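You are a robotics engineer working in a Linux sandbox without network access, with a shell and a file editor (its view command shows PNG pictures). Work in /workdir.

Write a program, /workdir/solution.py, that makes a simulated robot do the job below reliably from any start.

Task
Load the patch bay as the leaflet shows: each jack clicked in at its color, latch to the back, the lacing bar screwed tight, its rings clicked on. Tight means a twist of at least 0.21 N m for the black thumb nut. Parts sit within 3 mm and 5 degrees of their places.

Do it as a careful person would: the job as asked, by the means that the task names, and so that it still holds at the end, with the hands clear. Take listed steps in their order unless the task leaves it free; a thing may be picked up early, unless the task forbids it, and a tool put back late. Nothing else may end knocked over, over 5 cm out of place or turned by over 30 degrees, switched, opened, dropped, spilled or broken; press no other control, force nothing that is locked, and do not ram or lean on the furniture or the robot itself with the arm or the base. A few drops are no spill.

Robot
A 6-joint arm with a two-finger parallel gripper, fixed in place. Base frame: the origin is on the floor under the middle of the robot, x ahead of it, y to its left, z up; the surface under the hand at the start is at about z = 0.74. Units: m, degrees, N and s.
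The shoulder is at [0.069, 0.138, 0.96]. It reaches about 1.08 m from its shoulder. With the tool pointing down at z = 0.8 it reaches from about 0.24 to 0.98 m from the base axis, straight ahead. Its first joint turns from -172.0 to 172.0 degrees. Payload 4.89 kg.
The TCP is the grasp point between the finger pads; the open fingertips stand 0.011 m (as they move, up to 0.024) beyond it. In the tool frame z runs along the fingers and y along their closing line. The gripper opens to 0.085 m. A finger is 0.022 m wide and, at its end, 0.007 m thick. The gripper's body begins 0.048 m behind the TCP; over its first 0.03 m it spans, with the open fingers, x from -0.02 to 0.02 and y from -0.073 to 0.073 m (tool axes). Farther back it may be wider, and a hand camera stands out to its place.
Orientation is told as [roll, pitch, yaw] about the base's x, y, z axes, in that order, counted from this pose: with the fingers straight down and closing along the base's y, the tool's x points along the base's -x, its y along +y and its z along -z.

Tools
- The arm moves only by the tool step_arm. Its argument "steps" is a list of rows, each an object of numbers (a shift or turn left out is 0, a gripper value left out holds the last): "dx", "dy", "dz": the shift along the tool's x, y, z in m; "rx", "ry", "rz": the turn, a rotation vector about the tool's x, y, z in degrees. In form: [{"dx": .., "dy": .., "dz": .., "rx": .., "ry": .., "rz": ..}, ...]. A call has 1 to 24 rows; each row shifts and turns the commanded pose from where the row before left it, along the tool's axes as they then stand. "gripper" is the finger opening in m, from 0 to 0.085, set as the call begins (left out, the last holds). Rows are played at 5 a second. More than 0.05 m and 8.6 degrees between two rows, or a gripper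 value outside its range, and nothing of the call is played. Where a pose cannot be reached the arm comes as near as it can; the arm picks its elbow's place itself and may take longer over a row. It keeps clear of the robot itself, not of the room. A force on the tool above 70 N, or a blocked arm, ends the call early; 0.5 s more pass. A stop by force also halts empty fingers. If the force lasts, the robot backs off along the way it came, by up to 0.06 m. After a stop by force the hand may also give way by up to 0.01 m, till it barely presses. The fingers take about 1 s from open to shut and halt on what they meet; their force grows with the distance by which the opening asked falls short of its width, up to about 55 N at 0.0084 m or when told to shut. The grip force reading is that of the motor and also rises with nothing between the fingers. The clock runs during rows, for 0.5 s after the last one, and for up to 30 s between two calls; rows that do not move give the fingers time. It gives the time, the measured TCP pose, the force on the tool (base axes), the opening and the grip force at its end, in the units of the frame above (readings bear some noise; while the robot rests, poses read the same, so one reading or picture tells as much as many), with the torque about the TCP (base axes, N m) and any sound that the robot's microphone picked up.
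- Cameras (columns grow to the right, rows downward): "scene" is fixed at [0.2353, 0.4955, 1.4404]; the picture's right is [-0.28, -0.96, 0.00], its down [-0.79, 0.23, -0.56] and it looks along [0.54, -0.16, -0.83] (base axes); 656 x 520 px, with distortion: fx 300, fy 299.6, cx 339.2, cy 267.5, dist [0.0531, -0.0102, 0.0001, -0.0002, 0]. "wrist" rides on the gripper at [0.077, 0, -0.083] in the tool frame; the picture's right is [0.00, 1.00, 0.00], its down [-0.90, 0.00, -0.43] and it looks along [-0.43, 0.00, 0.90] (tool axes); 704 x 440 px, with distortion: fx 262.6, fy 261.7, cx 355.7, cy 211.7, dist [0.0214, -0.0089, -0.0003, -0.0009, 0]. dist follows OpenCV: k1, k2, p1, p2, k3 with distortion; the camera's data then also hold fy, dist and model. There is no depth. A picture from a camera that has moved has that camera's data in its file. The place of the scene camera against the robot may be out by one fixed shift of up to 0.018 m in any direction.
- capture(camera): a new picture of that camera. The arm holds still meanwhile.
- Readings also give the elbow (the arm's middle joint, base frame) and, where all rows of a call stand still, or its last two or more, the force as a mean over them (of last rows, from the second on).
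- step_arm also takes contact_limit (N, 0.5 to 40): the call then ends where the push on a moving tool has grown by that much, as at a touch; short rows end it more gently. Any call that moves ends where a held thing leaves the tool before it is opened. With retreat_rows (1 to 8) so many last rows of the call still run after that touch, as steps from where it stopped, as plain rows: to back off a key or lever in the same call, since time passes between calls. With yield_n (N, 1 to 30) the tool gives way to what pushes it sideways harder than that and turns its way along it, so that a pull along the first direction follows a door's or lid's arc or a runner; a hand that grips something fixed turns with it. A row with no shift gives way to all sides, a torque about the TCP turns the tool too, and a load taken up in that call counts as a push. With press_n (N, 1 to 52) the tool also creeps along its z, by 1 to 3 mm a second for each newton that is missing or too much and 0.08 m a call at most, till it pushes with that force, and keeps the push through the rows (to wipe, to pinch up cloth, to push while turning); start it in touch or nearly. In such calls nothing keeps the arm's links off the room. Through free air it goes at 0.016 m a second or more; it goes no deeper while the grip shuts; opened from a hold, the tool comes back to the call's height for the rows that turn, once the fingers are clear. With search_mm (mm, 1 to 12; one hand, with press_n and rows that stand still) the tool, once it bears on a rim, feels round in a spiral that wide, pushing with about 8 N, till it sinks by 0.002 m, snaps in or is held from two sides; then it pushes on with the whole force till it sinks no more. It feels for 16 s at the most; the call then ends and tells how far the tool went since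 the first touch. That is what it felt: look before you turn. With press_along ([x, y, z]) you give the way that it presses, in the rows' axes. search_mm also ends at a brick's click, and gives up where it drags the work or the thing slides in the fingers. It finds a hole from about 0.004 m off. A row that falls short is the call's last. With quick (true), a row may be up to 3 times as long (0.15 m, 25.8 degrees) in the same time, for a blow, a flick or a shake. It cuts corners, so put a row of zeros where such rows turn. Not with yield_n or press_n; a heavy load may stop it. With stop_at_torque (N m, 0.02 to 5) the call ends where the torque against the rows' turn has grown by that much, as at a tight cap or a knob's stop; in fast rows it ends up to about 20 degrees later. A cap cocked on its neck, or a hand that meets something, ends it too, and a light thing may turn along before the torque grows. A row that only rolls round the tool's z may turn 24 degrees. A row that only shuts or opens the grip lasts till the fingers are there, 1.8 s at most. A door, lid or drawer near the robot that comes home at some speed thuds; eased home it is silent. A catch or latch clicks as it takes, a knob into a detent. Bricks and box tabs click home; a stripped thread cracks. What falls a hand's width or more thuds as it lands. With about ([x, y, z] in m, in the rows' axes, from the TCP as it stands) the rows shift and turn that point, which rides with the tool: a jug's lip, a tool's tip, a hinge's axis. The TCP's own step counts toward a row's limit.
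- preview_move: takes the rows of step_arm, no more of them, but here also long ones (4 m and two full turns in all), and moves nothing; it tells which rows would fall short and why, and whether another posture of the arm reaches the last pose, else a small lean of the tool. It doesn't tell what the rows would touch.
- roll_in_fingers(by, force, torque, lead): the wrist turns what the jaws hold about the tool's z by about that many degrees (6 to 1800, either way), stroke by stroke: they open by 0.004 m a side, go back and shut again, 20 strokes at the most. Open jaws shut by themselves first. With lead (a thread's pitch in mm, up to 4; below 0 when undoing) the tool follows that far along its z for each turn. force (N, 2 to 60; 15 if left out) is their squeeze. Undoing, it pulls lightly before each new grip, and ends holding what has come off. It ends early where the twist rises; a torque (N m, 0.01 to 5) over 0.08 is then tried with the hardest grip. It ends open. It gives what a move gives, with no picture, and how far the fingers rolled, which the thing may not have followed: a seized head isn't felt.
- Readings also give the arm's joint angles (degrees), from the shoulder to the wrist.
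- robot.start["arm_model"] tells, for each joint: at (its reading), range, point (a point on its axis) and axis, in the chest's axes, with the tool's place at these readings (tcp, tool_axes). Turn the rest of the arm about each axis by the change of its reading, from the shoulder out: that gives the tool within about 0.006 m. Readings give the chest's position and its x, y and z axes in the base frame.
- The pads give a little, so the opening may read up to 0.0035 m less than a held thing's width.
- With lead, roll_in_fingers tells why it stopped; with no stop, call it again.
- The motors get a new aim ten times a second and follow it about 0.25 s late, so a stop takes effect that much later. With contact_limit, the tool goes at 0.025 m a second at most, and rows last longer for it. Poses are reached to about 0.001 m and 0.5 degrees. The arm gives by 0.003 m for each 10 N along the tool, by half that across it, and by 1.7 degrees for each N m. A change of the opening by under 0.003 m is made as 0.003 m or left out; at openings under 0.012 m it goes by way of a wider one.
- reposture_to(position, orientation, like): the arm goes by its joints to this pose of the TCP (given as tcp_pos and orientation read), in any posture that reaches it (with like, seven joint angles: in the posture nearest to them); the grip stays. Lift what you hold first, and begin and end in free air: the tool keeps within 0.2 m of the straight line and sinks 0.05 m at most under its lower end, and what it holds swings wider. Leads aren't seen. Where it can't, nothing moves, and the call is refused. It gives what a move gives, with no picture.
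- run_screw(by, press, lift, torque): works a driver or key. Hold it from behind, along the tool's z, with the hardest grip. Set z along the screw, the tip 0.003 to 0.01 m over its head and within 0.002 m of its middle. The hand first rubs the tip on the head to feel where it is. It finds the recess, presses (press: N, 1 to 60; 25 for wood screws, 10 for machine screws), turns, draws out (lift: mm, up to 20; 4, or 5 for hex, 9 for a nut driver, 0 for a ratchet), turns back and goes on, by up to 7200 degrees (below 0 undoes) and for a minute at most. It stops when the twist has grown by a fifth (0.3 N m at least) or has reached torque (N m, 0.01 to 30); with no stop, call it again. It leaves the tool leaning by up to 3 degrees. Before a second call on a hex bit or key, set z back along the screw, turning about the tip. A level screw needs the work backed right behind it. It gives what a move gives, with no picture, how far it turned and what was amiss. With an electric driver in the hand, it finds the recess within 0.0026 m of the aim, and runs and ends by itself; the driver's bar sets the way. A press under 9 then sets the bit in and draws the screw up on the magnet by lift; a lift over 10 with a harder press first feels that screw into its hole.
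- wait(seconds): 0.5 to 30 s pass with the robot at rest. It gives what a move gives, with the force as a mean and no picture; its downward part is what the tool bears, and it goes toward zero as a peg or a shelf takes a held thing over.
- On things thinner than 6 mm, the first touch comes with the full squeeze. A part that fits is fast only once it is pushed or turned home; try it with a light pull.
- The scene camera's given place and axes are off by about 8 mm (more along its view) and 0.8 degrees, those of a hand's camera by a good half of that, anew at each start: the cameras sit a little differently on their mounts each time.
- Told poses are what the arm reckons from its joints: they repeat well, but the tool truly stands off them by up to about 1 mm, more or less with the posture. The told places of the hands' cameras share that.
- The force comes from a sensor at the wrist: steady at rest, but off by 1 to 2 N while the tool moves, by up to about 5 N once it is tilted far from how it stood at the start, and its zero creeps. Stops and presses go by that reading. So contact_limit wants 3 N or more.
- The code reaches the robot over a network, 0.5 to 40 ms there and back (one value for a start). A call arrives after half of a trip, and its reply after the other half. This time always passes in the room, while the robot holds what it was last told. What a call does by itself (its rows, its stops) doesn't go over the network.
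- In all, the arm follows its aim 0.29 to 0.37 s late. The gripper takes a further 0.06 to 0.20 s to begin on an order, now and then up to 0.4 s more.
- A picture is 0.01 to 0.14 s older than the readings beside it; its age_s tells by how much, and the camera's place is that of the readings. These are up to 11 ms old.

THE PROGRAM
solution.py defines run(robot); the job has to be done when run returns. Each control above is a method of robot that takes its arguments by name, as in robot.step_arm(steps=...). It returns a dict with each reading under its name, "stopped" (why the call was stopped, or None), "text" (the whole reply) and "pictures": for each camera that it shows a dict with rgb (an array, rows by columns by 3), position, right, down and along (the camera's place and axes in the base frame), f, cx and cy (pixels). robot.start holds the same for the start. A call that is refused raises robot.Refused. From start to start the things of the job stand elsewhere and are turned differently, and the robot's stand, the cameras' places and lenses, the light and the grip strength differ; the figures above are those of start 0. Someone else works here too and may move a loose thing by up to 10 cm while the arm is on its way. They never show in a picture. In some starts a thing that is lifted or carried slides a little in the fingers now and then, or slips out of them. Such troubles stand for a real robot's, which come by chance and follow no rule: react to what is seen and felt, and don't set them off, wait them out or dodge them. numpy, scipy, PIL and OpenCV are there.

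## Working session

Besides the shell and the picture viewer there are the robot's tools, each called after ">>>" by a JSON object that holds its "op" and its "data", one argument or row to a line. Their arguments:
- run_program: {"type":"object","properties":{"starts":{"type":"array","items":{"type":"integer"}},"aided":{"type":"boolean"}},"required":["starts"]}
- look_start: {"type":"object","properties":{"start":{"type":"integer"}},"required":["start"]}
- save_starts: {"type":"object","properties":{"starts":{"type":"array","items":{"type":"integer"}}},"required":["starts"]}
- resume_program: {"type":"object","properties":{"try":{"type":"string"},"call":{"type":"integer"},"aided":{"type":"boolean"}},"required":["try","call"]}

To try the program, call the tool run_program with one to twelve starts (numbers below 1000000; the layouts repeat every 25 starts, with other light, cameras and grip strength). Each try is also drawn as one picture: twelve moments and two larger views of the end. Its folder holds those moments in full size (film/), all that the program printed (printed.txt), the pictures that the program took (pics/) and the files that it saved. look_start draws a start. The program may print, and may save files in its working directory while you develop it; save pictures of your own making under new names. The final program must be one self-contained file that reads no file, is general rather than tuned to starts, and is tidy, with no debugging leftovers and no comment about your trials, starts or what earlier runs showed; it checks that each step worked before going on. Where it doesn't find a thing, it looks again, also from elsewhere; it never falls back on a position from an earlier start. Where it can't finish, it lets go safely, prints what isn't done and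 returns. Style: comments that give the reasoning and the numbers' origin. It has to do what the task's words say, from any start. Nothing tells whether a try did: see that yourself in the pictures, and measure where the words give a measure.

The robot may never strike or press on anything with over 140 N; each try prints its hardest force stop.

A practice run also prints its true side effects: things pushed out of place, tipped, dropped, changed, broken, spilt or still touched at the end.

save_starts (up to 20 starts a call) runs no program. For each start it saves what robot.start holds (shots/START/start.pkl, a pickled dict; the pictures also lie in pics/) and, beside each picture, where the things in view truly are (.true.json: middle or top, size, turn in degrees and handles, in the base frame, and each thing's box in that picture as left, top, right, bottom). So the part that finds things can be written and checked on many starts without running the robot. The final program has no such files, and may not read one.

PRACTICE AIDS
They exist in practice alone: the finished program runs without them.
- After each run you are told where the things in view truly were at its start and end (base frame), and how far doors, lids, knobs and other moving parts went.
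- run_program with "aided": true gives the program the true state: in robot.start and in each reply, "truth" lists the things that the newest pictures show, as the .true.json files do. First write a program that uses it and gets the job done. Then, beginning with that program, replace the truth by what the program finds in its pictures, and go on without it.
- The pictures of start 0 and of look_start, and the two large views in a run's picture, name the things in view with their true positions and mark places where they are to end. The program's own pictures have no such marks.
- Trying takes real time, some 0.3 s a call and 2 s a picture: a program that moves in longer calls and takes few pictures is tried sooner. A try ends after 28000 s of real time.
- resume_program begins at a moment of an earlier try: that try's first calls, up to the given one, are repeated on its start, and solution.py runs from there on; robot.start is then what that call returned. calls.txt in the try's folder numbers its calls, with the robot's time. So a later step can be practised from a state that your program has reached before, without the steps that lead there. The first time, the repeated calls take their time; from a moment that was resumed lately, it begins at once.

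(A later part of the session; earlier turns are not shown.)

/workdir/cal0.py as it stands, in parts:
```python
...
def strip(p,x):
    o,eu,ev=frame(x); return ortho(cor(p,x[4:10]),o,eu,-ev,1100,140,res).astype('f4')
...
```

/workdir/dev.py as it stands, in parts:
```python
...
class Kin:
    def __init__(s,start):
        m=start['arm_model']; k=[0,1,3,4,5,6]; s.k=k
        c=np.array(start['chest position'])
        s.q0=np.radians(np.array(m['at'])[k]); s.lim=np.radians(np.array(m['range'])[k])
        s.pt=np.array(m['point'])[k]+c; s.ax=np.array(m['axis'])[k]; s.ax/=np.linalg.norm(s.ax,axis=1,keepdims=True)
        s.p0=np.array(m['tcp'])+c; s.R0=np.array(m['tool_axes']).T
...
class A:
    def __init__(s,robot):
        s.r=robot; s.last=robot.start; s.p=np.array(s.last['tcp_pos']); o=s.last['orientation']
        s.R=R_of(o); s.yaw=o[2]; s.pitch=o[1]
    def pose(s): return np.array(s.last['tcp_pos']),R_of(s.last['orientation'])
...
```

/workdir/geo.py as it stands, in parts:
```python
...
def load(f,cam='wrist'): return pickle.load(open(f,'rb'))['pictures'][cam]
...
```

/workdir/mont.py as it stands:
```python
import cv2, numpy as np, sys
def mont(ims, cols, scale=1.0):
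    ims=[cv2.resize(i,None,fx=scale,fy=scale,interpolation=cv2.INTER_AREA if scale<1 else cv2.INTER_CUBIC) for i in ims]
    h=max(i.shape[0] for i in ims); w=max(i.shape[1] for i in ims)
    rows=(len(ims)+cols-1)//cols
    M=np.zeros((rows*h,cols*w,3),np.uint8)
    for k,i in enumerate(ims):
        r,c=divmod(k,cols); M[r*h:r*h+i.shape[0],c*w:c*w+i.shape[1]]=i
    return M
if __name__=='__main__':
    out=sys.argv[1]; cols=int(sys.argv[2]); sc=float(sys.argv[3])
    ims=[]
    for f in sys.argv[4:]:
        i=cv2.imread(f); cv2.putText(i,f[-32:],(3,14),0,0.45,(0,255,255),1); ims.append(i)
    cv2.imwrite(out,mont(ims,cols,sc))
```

View /workdir/v/a.png

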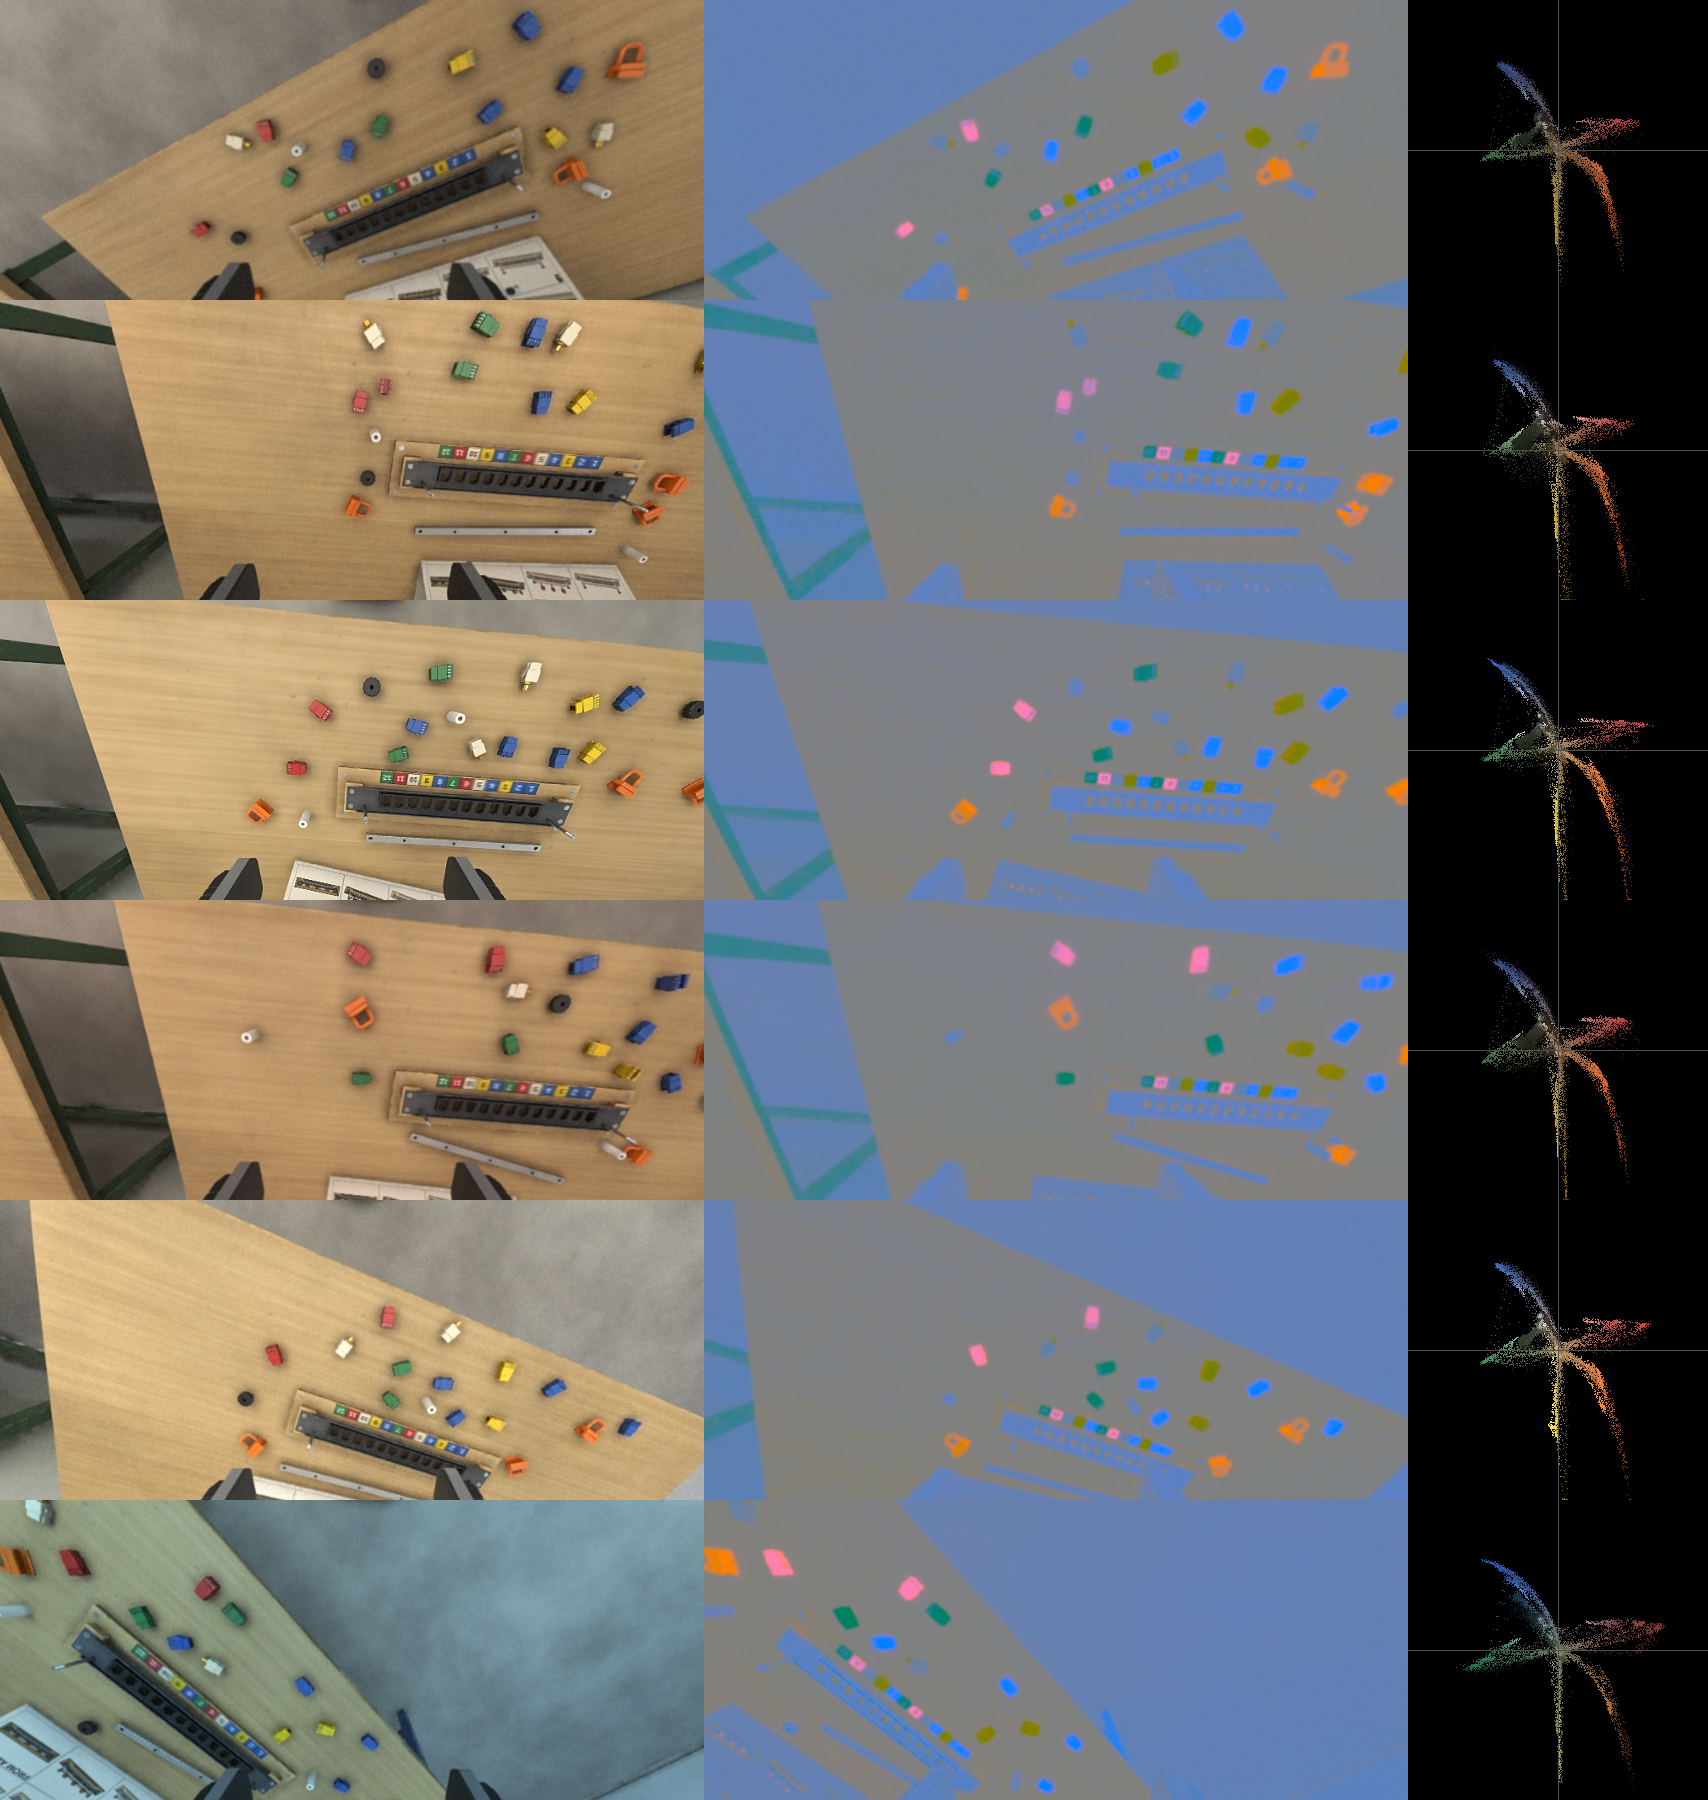

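```bash
mkdir -p /workdir/src && cd /workdir/src && cat > p1_geometry.py <<'E'
"""Loads the patch bay: twelve jacks, two spacers, the lacing bar, two thumb nuts, three rings.

Outline
  1. Find the panel with the wrist camera, and calibrate that camera on the panel's colour strip.
  2. Survey the table. Parts are told apart by colour and posed by fitting their outlines.
  3. Work through the leaflet's steps in their order. A part that lies on its side is taken with
     the hand tilted, stood up on a free spot and taken again from above. It is then lowered till
     it touches, felt into place, and checked by sound, depth and a picture.

Lengths are in mm, angles in degrees and forces in N. Sizes of parts, panel and hand were measured
in rectified wrist pictures and by touching with the fingertips; no place is assumed.
"""
import itertools
import math
from dataclasses import dataclass
from functools import lru_cache

import cv2
import numpy as np
from scipy.optimize import least_squares
from scipy.spatial.transform import Rotation


# ------------------------------------------------------------------------------------ geometry

X, Y, UP = np.eye(3)


class Trouble(Exception):
    """A step did not work out; whoever catches this looks again and retries."""


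def turn(axis, angle):
    return cv2.Rodrigues(np.radians(angle) * np.asarray(axis, float))[0]


def heading(angle):
    return np.array([math.cos(math.radians(angle)), math.sin(math.radians(angle)), 0.0])


def bearing(vector):
    return math.degrees(math.atan2(vector[1], vector[0]))


def wrap(angle):
    return (angle + 180) % 360 - 180


def ramp(value, zero, one):
    return np.clip((value - zero) / (one - zero), 0, 1)


def level_distance(a, b):
    return math.hypot(a[0] - b[0], a[1] - b[1])


class Frame:
    """A rigid placement. frame @ frame chains two; frame @ points maps points out of the frame."""

    def __init__(self, axes=np.eye(3), origin=(0, 0, 0)):
        self.axes, self.origin = np.array(axes, float), np.array(origin, float)

    def __matmul__(self, other):
        if isinstance(other, Frame):
            return Frame(self.axes @ other.axes, self @ other.origin)
        return np.asarray(other, float) @ self.axes.T + self.origin

    def inverse(self):
        return Frame(self.axes.T, -self.origin @ self.axes)

    def moved(self, shift):
        return Frame(self.axes, self.origin + shift)

    def turned(self, axis, angle, about):
        rotation = turn(axis, angle)
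        return Frame(rotation @ self.axes, rotation @ (self.origin - about) + about)

    @property
    def yaw(self):
        return bearing(self.axes[:, 1]) - 90


# The hand always closes along a level line, so a pose is (x, y, z, yaw, pitch). The camera rides
# on the side opposite to the yaw's heading; a positive pitch lifts it, a negative one lowers it.

def tool_axes(yaw, pitch):
    return turn(UP, yaw) @ turn(Y, pitch) @ np.diag([-1.0, 1.0, -1.0])


def tool_frame(pose):
    return Frame(tool_axes(pose[3], pose[4]), pose[:3])


def shifted(pose, shift):
    return pose + np.r_[shift, 0, 0]


def backed(pose, distance):
    """The pose drawn back along the fingers."""
    return shifted(pose, -distance * tool_frame(pose).axes[:, 2])


def between(poses, step, angle):
    """Poses along straight legs through the given ones, at most a step or an angle apart."""
    dense = []
    for a, b in zip(poses, poses[1:]):
        legs = max(np.linalg.norm((b - a)[:3]) / step, np.linalg.norm((b - a)[3:]) / angle)
        dense.extend(np.linspace(a, b, max(1, math.ceil(legs - 1e-6)) + 1)[1:])
    return dense


def box(xs, ys, zs):
    """Corners of a box; a single number stands for that much to either side."""
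    spans = [(-s, s) if np.isscalar(s) else s for s in (xs, ys, zs)]
    return np.array(list(itertools.product(*spans)), float)


def drum(radius, zs):
    return np.array([radius * heading(a) + z * UP for a in range(0, 360, 18) for z in zs])


def tube(points, radius):
    """Convex lengths of a round wire that is bent through points of the x-z plane."""
    ball = radius * np.array([turn(Y, a) @ heading(b) for a in range(0, 180, 45)
                              for b in range(0, 360, 45)])
    ends = [ball + (x, 0, z) for x, z in points]
    return [np.vstack(pair) for pair in zip(ends, ends[1:])]


# --------------------------------------------------------------------------------------- parts

@dataclass(eq=False)
class Shape:
    """A part as it stands when fitted: origin under its foot, z up, y to the panel's back."""
    pieces: list      # convex solids that make up its outline
    rests: list       # how it can lie on the table, as turns from upright; the usual ways first
    usual: int        # how many of those are usual, the others come from falls
    period: int       # turn about z after which it looks the same; 0 for round parts
    waist: float      # height along z at which it is taken when it lies
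    tip: float        # height of the fingertips when it is held upright

    def __post_init__(self):
        self.points = np.vstack(self.pieces)
        self.low, self.high = self.points.min(0), self.points.max(0)
        self.middle = (self.low + self.high) / 2


UPRIGHT, INVERTED = np.eye(3), turn(X, 180)
ON_SIDE = [turn(Y, 90), turn(Y, -90)]
ON_BACK = turn(X, 90)
ON_LATCH = turn(X, -83)     # rib and latch tip bear, which leaves the jack 7 degrees off level

NOSE = [box(7.3, 8, (0, 8.5)), box(3.7, (8, 10.7), (1, 9)),
        np.vstack([box(3.7, (9.7, 10.7), (8, 8)), box(3.7, (11.7, 12.9), (18.5, 18.5))])]
TEETH = [box(xs, (y - 1.5, y + 1.5), (24, 32.5))
         for xs in ((-8.4, -5), (5, 8.4)) for y in np.arange(-2, 3) * 4.1]
LOOP = [(-13, 18), (-13, 34), (-11, 39), (-6, 41.2), (6, 41.2), (11, 39), (13, 34), (13, 18)]

# A seated jack's foot is 8 mm below the rim of its port, so fingertips at 11 mm clear that rim.
JACK = Shape(NOSE + [box(8.4, 9.8, (8.5, 24))] + TEETH,
             ON_SIDE + [UPRIGHT, ON_BACK, ON_LATCH, INVERTED], 3, 360, waist=17, tip=11)
COUPLER = Shape(NOSE + [box(8.4, 9.8, (8.5, 25.5)), drum(6, (25.5, 28)), drum(4.5, (28, 36.5))],
                ON_SIDE + [UPRIGHT, ON_BACK, ON_LATCH], 3, 360, waist=17, tip=11)
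RING = Shape([box(17, (-12, -7.8), (0, 10)), box(17, (7.8, 12), (0, 10)), box(17, 11.8, (10, 17.5))]
             + tube(LOOP, 2.8), [ON_BACK, UPRIGHT, ON_SIDE[0]], 2, 180, waist=12.5, tip=10)
SPACER = Shape([drum(7.5, (0, 42))], [UPRIGHT, ON_BACK], 1, 0, waist=24, tip=20)
NUT = Shape([drum(6.5, (0, 5)), drum(13.5, (5, 17.5))], [UPRIGHT, INVERTED, ON_BACK], 1, 0,
            waist=11, tip=5)
BAR = Shape([box(178, 7.5, (0, 11))], [UPRIGHT], 1, 180, waist=0, tip=2)

# name: shape, the colour classes that it shows, how many there are
KINDS = {
    "blue": (JACK, ("blue",), 4), "yellow": (JACK, ("yellow",), 2),
    "cream": (COUPLER, ("pale", "yellow"), 2), "red": (JACK, ("red",), 2),
    "green": (JACK, ("green",), 2), "spacer": (SPACER, ("pale",), 2),
    "bar": (BAR, ("pale",), 1), "nut": (NUT, ("dark",), 2), "ring": (RING, ("orange",), 3),
}
JACK_ORDER = ("blue", "yellow", "cream", "red", "green")    # the leaflet's steps 2 to 6


@dataclass(eq=False)
class Part:
    name: str
    frame: Frame
    match: float = 1.0    # overlap of the fitted outline with the picture, 0 to 1

    @property
    def shape(self):
        return KINDS[self.name][0]

    @property
    def middle(self):
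        return self.frame @ self.shape.middle

    @property
    def uprightness(self):
        """1 standing, 0 lying, -1 upside down."""
        return round(self.frame.axes[2, 2])


def resting(shape, axes, place, floor):
    """The frame of a part with these axes whose middle is over a place and which bears on floor."""
    origin = np.r_[place[:2] - (axes @ shape.middle)[:2], floor - (shape.points @ axes[2]).min()]
    return Frame(axes, origin)


# The panel's frame: origin on the table under the middle of the colour strip, x from port 1 to
# port 12, y to the back.
PITCH = 24
CELLS = (np.arange(12) - 5.5) * PITCH
STRIP_TOP, STRIP_DEPTH = 11.9, 22
PORT_Y, PORT_RIM, JACK_SEAT = 32.8, 39, 31
PLATE_TOP = 32
STUDS, STUD_Y, STUD_TIP = (-168, 168), 50.1, 96
BAR_SEAT = PLATE_TOP + SPACER.high[2]
BAR_TOP = BAR_SEAT + BAR.high[2]
PIPS = (-100, 0, 100)
RING_SEAT = BAR_TOP - 9
BOARD = box(219, (-12, 88), (0, 12))
PLATE = box(201, (13, 61), (12, 38))
STRIP = box(6 * PITCH, STRIP_DEPTH / 2, (STRIP_TOP, STRIP_TOP))
STUD_BOXES = [box((x - 3, x + 3), (STUD_Y - 3, STUD_Y + 3), (PLATE_TOP, STUD_TIP)) for x in STUDS]

# The leaflet is an A3 sheet on a folded stand. Its frame lies in the middle of the lower edge.
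LEAFLET_HALF, LEAFLET_LENGTH, LEAFLET_LEAN = 210, 305, 31
E
cat > p2_arm.py <<'E'


# ----------------------------------------------------------------------------------------- arm

PAD_HALF = 11     # half the width of a finger


def fingertip(opening):
    """How far the fingertips stand beyond the TCP; the linkage swings them out as they shut."""
    return float(np.interp(opening, (0, 20, 40, 60, 85), (23.1, 23.5, 21.8, 18.2, 10)))


@lru_cache(maxsize=None)
def hand_model(opening):
    """The hand as balls (x, y, z, radius) in the tool frame; the fingers as bare points."""
    tip, gap = fingertip(opening), opening / 2
    balls = []
    for side in (-1, 1):
        # Distance from the tip and thickness there: a finger thickens behind its pad.
        for back, thick in ((0, 7), (4, 7), (8, 11), (14, 12), (20, 13), (26, 14), (32, 16)):
            balls += [(x, side * (gap + y), tip - back, 0) for x in np.linspace(-11, 11, 5)
                      for y in ((0, thick / 2, thick) if back == 0 else (0, thick))]
        knuckle, elbow = np.array([gap + 14, tip - 46]), np.array([51 + opening / 8, -52])
        for y, z in np.linspace(knuckle, elbow, 4):
            balls += [(x, side * y, z, 14) for x in (-7, 7)]
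        balls += [(0, side * 45, -75, 22), (-42, side * 10, -98, 22), (-42, side * 10, -118, 22),
                  (78, side * 4, -85, 17), (86, side * 4, -102, 19)]    # link, plug box, camera
    balls += [(0, 0, -84, 38), (0, 0, -115, 42), (55, 0, -115, 22), (0, 0, -150, 48),
              (0, 0, -195, 50)]
    return np.array(balls, float)


class Arm:
    """Moves the hand through poses, and knows what the joints can reach."""

    def __init__(self, robot):
        self.robot, self.reply = robot, robot.start
        self.opening = 1000 * self.reply["width"]
        self.aim = self.measured      # rows count from the commanded pose, which is never told
        self.pose = np.r_[self.aim.origin, self.aim.yaw, self.reply["orientation"][1]]
        model = self.reply["arm_model"]
        at = 1000 * np.array(model["point"])[[0, 1, 3, 4, 5, 6]]
        across = np.array(model["axis"][1])
        tcp = 1000 * np.array(model["tcp"])
        wrist = np.r_[tcp[:2], at[4, 2]]      # the model is given with the tool pointing down

        def span(a, b):
            return np.linalg.norm(np.cross(b - a, across))

        self.shoulder = at[0] + 1000 * np.array(self.reply["chest position"])
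        self.sideways = (wrist - at[0]) @ across
        self.upper, self.fore = span(at[1], at[2]), span(at[2], at[3])
        self.wrist_link, self.hand_length = span(at[3], wrist), wrist[2] - tcp[2]
        self.roll_limit = model["range"][6][1] - 4

    @property
    def measured(self):
        axes = Rotation.from_euler("xyz", self.reply["orientation"], degrees=True).as_matrix()
        return Frame(axes @ tool_axes(0, 0), 1000 * np.array(self.reply["tcp_pos"]))

    @property
    def width(self):
        return 1000 * self.reply["width"]

    def azimuth(self, place):
        return bearing(place[:3] - self.shoulder)

    def radius(self, place):
        return level_distance(place, self.shoulder)

    def unwound(self, pose):
        """The same pose, with its yaw in the turn that the last joint can take."""
        centre = self.azimuth(pose) - 10
        return np.r_[pose[:3], centre + wrap(pose[3] - centre), pose[4]]

    def links(self, pose):
        """Balls round wrist and forearm at a pose (elbow up), or None if it is out of reach."""
        axes = tool_axes(pose[3], pose[4])
        wrist = pose[:3] - self.hand_length * axes[:, 2] - self.shoulder
        if math.hypot(*wrist[:2]) < 2 * self.sideways:
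            return None
        swing = bearing(wrist) - math.degrees(math.asin(self.sideways / math.hypot(*wrist[:2])))
        out, across = heading(swing), heading(swing + 90)
        inward = np.cross(across, axes[:, 2])
        inward /= np.linalg.norm(inward)
        roll = math.degrees(math.atan2(-inward @ axes[:, 1], inward @ axes[:, 0]))
        roll = swing - pose[3] + wrap(roll - swing + pose[3])
        joint = wrist + self.wrist_link * inward
        end = joint - self.sideways * across
        span = np.linalg.norm(end)
        bend = (span ** 2 - self.upper ** 2 - self.fore ** 2) / (2 * self.upper * self.fore)
        # The elbow stays 8 degrees short of straight, and 20 short of its folded stop.
        if not -0.8 < bend < 0.99 or abs(roll) > self.roll_limit:
            return None
        rise = math.asin(end[2] / span) + math.acos(
            (span ** 2 + self.upper ** 2 - self.fore ** 2) / (2 * span * self.upper))
        elbow = self.upper * (math.cos(rise) * out + math.sin(rise) * UP)
        centres = np.vstack([wrist, joint, (joint + end) / 2, np.linspace(end, elbow, 6)[:4]])
        return np.c_[centres + self.shoulder, np.full(len(centres), 65)]

    def call(self, rows, **options):
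        """Plays rows, and keeps the idea of the commanded pose in step with the readings."""
        self.reply = self.robot.step_arm(steps=rows, **options)
        now = self.measured
        shift = now.origin - self.aim.origin
        twist = Rotation.from_matrix(now.axes @ self.aim.axes.T).as_rotvec(degrees=True)
        # The arm sticks within about 0.7 mm and 0.4 degrees of its aim: only more than that
        # shows that the controller has moved the aim.
        stopped = bool(self.reply["stopped"])
        shift *= 1 if np.linalg.norm(shift) > 1.5 else (0.5, 0.5, 1) if stopped else 0.25
        twist *= 1 if np.linalg.norm(twist) > 0.8 else 0.25
        self.aim = Frame(turn(twist, 1) @ self.aim.axes, self.aim.origin + shift)
        return self.reply

    def move(self, *poses, step=44, angle=7.5, settle=1, **options):
        """Goes straight through the poses. Tells whether a touch ended the move."""
        dense = between([self.pose, *poses], step, angle)
        dense += dense[-1:] * settle
        while dense:
            batch, dense, rows = dense[:24], dense[24:], []
            for frame in map(tool_frame, batch):
                row = self.aim.inverse() @ frame
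                values = np.r_[row.origin / 1000,
                               Rotation.from_matrix(row.axes).as_rotvec(degrees=True)]
                rows.append(dict(zip(("dx", "dy", "dz", "rx", "ry", "rz"), values.tolist())))
                self.aim = frame
            self.pose = batch[-1]
            stopped = self.call(rows, **options)["stopped"]
            if stopped or np.linalg.norm(self.measured.origin - self.pose[:3]) > 8:
                self.adopt()
                if stopped and ("force on the tool changed" in stopped or "torque grew" in stopped):
                    return True
                raise Trouble(f"the move ended early ({stopped or 'it fell short'})")
        return False

    def adopt(self):
        """Takes the place where the hand has ended up as the pose to go on from."""
        self.pose = np.r_[self.aim.origin, self.pose[3] + wrap(self.aim.yaw - self.pose[3]),
                          self.reply["orientation"][1]]

    def feel(self, pose, force):
        """Goes slowly to a pose, and stops at a touch of that force."""
        return self.move(pose, step=5 if force > 4 else 2.5, contact_limit=force)

    def press(self, force, rows=3, **options):
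        """Presses along the fingers where the hand stands. Tells whether a click was heard."""
        self.call([{}] * rows, press_n=force, **options)
        self.adopt()
        return any(word in str(self.reply.get("heard")) for word in ("snap", "click"))

    def grip(self, opening):
        self.call([{}], gripper=opening / 1000)
        self.opening = round(self.width)
        return self.width
E
cat > p3_view.py <<'E'


# ------------------------------------------------------------------------------------ pictures

# Colours are judged by log(R/G) and log(B/G) relative to the table's wood, which takes out the
# light, the camera's cast and the shadows. In that plane each plastic lies along a ray from the
# wood: the ray's direction and tolerance, and how far out a pixel is surely of that colour.
HUES = {"red": (15, 27, 0.32), "orange": (-47, 29, 0.32), "yellow": (-94, 17, 0.30),
        "green": (180, 28, 0.28), "blue": (120, 24, 0.58)}
GREY = heading(118)[:2]     # white, cream, metal and black lie on blue's ray, at 0.1 to 0.4


def log_colour(rgb, balance=1.0, floor=1.0):
    logs = np.log(cv2.GaussianBlur(rgb * np.float32(balance), (0, 0), 0.6) + floor)
    return logs[..., ::2] - logs[..., 1:2], logs.mean(2)


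def wood_colour(views):
    """The wood's chroma: the warmest of the large, even areas in the pictures."""
    chroma = np.vstack([log_colour(v.rgb)[0][v.clear & (v.rgb.min(2) > 40)] for v in views])
    counts, reds, blues = np.histogram2d(*chroma.T, bins=100, range=[(-1, 1), (-1, 1)])
    counts = cv2.blur(counts, (5, 5)) * 25 / len(chroma)
    peaks = np.argwhere((counts > 0.06) & (counts == cv2.dilate(counts, np.ones((7, 7)))))
    i, j = max(peaks, key=lambda peak: peak[0] - peak[1])
    return np.median(chroma[np.abs(chroma - (reds[i], blues[j])).max(1) < 0.07], axis=0)


def grown(mask, pixels):
    size = 2 * int(pixels) + 1
    return cv2.dilate(np.float32(mask), cv2.getStructuringElement(cv2.MORPH_ELLIPSE, (size, size)))


def peak(scores):
    """The best score of a map, and its place (column, row) to a fraction of a cell."""
    _, best, _, (col, row) = cv2.minMaxLoc(scores)
    place = np.array([col, row], float)
    for k, (line, i) in enumerate(((scores[row], col), (scores[:, col], row))):
        if 0 < i < len(line) - 1:
            place[k] += (line[i - 1] - line[i + 1]) / (2 * (line[i - 1] + line[i + 1]) - 4 * best - 1e-9)
    return best, place


class View:
    """One wrist picture, freed of the lens's distortion, with the camera's place."""

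    def __init__(self, picture, tool, opening, mount):
        self.lens = np.array([[picture["f"], 0, picture["cx"]],
                              [0, picture.get("fy", picture["f"]), picture["cy"]], [0, 0, 1]])
        self.size = picture["rgb"].shape[1::-1]
        maps = cv2.initUndistortRectifyMap(self.lens, np.array(picture.get("dist", [0.0] * 5)),
                                           None, self.lens, self.size, cv2.CV_32FC1)
        self.rgb = cv2.remap(picture["rgb"], *maps, cv2.INTER_CUBIC,
                             borderMode=cv2.BORDER_REPLICATE).astype(np.float32)
        self.told = Frame(np.transpose([picture[k] for k in ("right", "down", "along")]),
                          1000 * np.array(picture["position"]))
        self.tool, self.opening = tool, opening
        self.set_mount(mount)

    def set_mount(self, mount):
        """Applies the camera's offset from its told place, and marks what the hand hides."""
        self.camera = self.told @ mount
        tip, gap = fingertip(self.opening), self.opening / 2
        edge = [(PAD_HALF, tip), (-PAD_HALF, tip), (-PAD_HALF, tip - 37), (-20, -30)]
        slot = self.project(self.tool @ ([(x, -gap, z) for x, z in edge]
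                                         + [(x, gap, z) for x, z in edge[::-1]]))
        self.clear = np.zeros(self.size[::-1], bool)        # the rows above the fingertips
        self.clear[:int(slot[:, 1].min()) - 5] = True
        self.slot = np.zeros(self.size[::-1], np.uint8)     # and what shows between the fingers
        cv2.fillPoly(self.slot, [np.int32(np.round(slot))], 1)
        self.slot[:int(slot[:, 1].min()) - 1] = 1

    def project(self, points, camera=None):
        camera = camera or self.camera
        rays = (np.asarray(points, float) - camera.origin) @ camera.axes @ self.lens.T
        return rays[..., :2] / np.maximum(rays[..., 2:], 1)

    def on_plane(self, pixel, height):
        ray = self.camera.axes @ np.linalg.solve(self.lens, np.r_[pixel, 1])
        return self.camera.origin + ray * (height - self.camera.origin[2]) / min(ray[2], -1e-3)

    def pixel_size(self, point):
        return max((point - self.camera.origin) @ self.camera.axes[:, 2], 1) / self.lens[0, 0]

    def shows(self, points, margin=3):
        """Whether all the points lie in the part of the picture that the hand leaves free."""
        pixels = self.project(points)
        limit = np.array([self.size[0], self.clear[:, 0].sum()]) - margin
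        return bool((pixels > margin).all() and (pixels < limit).all())

    def covered(self, solids):
        """The pixels that these convex solids cover."""
        mask = np.zeros(self.size[::-1], np.uint8)
        for solid in solids:
            pixels = np.clip(np.round(self.project(solid)), -3e4, 3e4)
            cv2.fillConvexPoly(mask, cv2.convexHull(np.int32(pixels)), 1)
        return mask

    def flatten(self, image, frame, half, cell):
        """An image as it falls on a frame's x-y plane: columns along x and rows along y."""
        xs, ys = (np.arange(-round(h / cell), round(h / cell) + 1) * cell for h in half)
        pixels = self.project(frame @ np.dstack([*np.meshgrid(xs, ys), np.zeros((len(ys), len(xs)))]))
        return cv2.remap(np.float32(image), np.float32(np.clip(pixels, -9, 9999)), None,
                         cv2.INTER_LINEAR)

    def sort_colours(self, wood):
        """Gives each pixel its share, 0 to 1, of each colour class."""
        # The floor of 6 grey levels keeps the grain in dark places from passing for colour.
        chroma, light = log_colour(self.rgb, np.exp([-wood[0], 0, -wood[1]]), floor=6)
        near = self.clear & (np.abs(chroma).max(2) < 0.07)

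        def local_wood(values):     # sheen and shade change slowly across the table
            small = [cv2.GaussianBlur(cv2.resize(np.float32(v), None, fx=1 / 8, fy=1 / 8,
                                                 interpolation=cv2.INTER_AREA), (0, 0), 4)
                     for v in (values * near, near)]
            overall = np.median(values[near]) if near.any() else np.median(values)
            return cv2.resize((small[0] + 0.01 * overall) / (small[1] + 0.01), self.size)

        if near.sum() > 2000:
            chroma = chroma - np.dstack([local_wood(chroma[..., k]) for k in (0, 1)])
        self.light = light - local_wood(light)
        strength = np.linalg.norm(chroma, axis=2)
        hue = np.degrees(np.arctan2(chroma[..., 1], chroma[..., 0]))
        self.shares = {}
        for name, (direction, tolerance, sure) in HUES.items():
            own = strength * (np.abs(wrap(hue - direction)) < tolerance)
            core = grown(own * (own > sure), 2)
            # An edge pixel mixes plastic and wood: its share is its colour against its neighbours'.
            self.shares[name] = np.where(core > 0, np.minimum(own / (0.75 * np.clip(core, sure, 0.9)), 1), 0)
        plain = grown(sum(self.shares.values()) > 0.5, 1) == 0
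        grey = ramp(chroma @ GREY, 0.035, 0.13) * plain
        darkness = ramp(-self.light, 0.45, 0.7)
        self.shares["pale"] = grey * (1 - darkness)
        self.shares["dark"] = np.maximum(grey * darkness, ramp(-self.light, 0.75, 1.15) * plain)
        self.wood = np.clip(1 - sum(self.shares.values()), 0, 1)
E
cd .. && cat > build.sh <<'E'
#!/bin/bash
cd /workdir && cat src/p[0-9]*.py > main.py
E
chmod +x build.sh && ./build.sh && cat > off.py <<'E'
import pickle, numpy as np, cv2, glob, json
import main as M
from main import *
from mont import mont
def he0():
    h=np.load('/workdir/he0.npy'); return Frame(cv2.Rodrigues(h[:3])[0],1000*h[3:])
def tool_of(r): return Frame(Rotation.from_euler("xyz", r["orientation"], degrees=True).as_matrix()@tool_axes(0,0),1000*np.array(r['tcp_pos']))
def oldview(f,mount=None):
    r=pickle.load(open(f,'rb')); q=r.get('prev',r)
    return View(r['pictures']['wrist'],tool_of(q),1000*q['width'],mount or Frame())
COL={'red':(0,0,255),'orange':(0,140,255),'yellow':(0,255,255),'green':(0,200,0),'blue':(255,60,0),'pale':(255,255,255),'dark':(200,0,200)}
def cls(v):
    im=sum(v.shares[k][...,None]*np.array(c) for k,c in COL.items()); im=im.clip(0,255); im[v.slot==0]*=0.5
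    return im.astype('u1')
def bgr(v): return np.ascontiguousarray(v.rgb[...,::-1].clip(0,255).astype('u1'))
E
python3 - <<'E'
from off import *
import time
ims=[]
for s,n in [(1,'V20'),(5,'V50'),(8,'V20'),(11,'V50')]:
    vs=[oldview(f'runs/007_start{s}/{k}.pkl') for k in ('V-10',n)]; w=wood_colour(vs); print(w, wood_colour(vs[:1])); v=vs[1]; t=time.time(); v.sort_colours(w); print(time.time()-t)
    ims.append(np.hstack([bgr(v),cls(v)])[:300])
v=oldview('runs/006_start0/C1.pkl',he0()); w=wood_colour([v])
for n in ['006_start0/C1','014_start0/n0b']:
    v=oldview(f'runs/{n}.pkl',he0()); v.sort_colours(w); ims.append(np.hstack([bgr(v),cls(v)])[60:360])
cv2.imwrite('v/a.png',mont(ims,1))
E
```

```text
[ 0.19916582 -0.35458064] [ 0.20101547 -0.36556625]
0.08461523056030273
[ 0.1720233  -0.34631205] [ 0.17644095 -0.36098075]
0.05375051498413086
[ 0.16548729 -0.3340261 ] [ 0.16581202 -0.33341646]
0.05433177947998047
[-0.08568859 -0.19048929] [-0.08742809 -0.18753004]
0.05175375938415527
```

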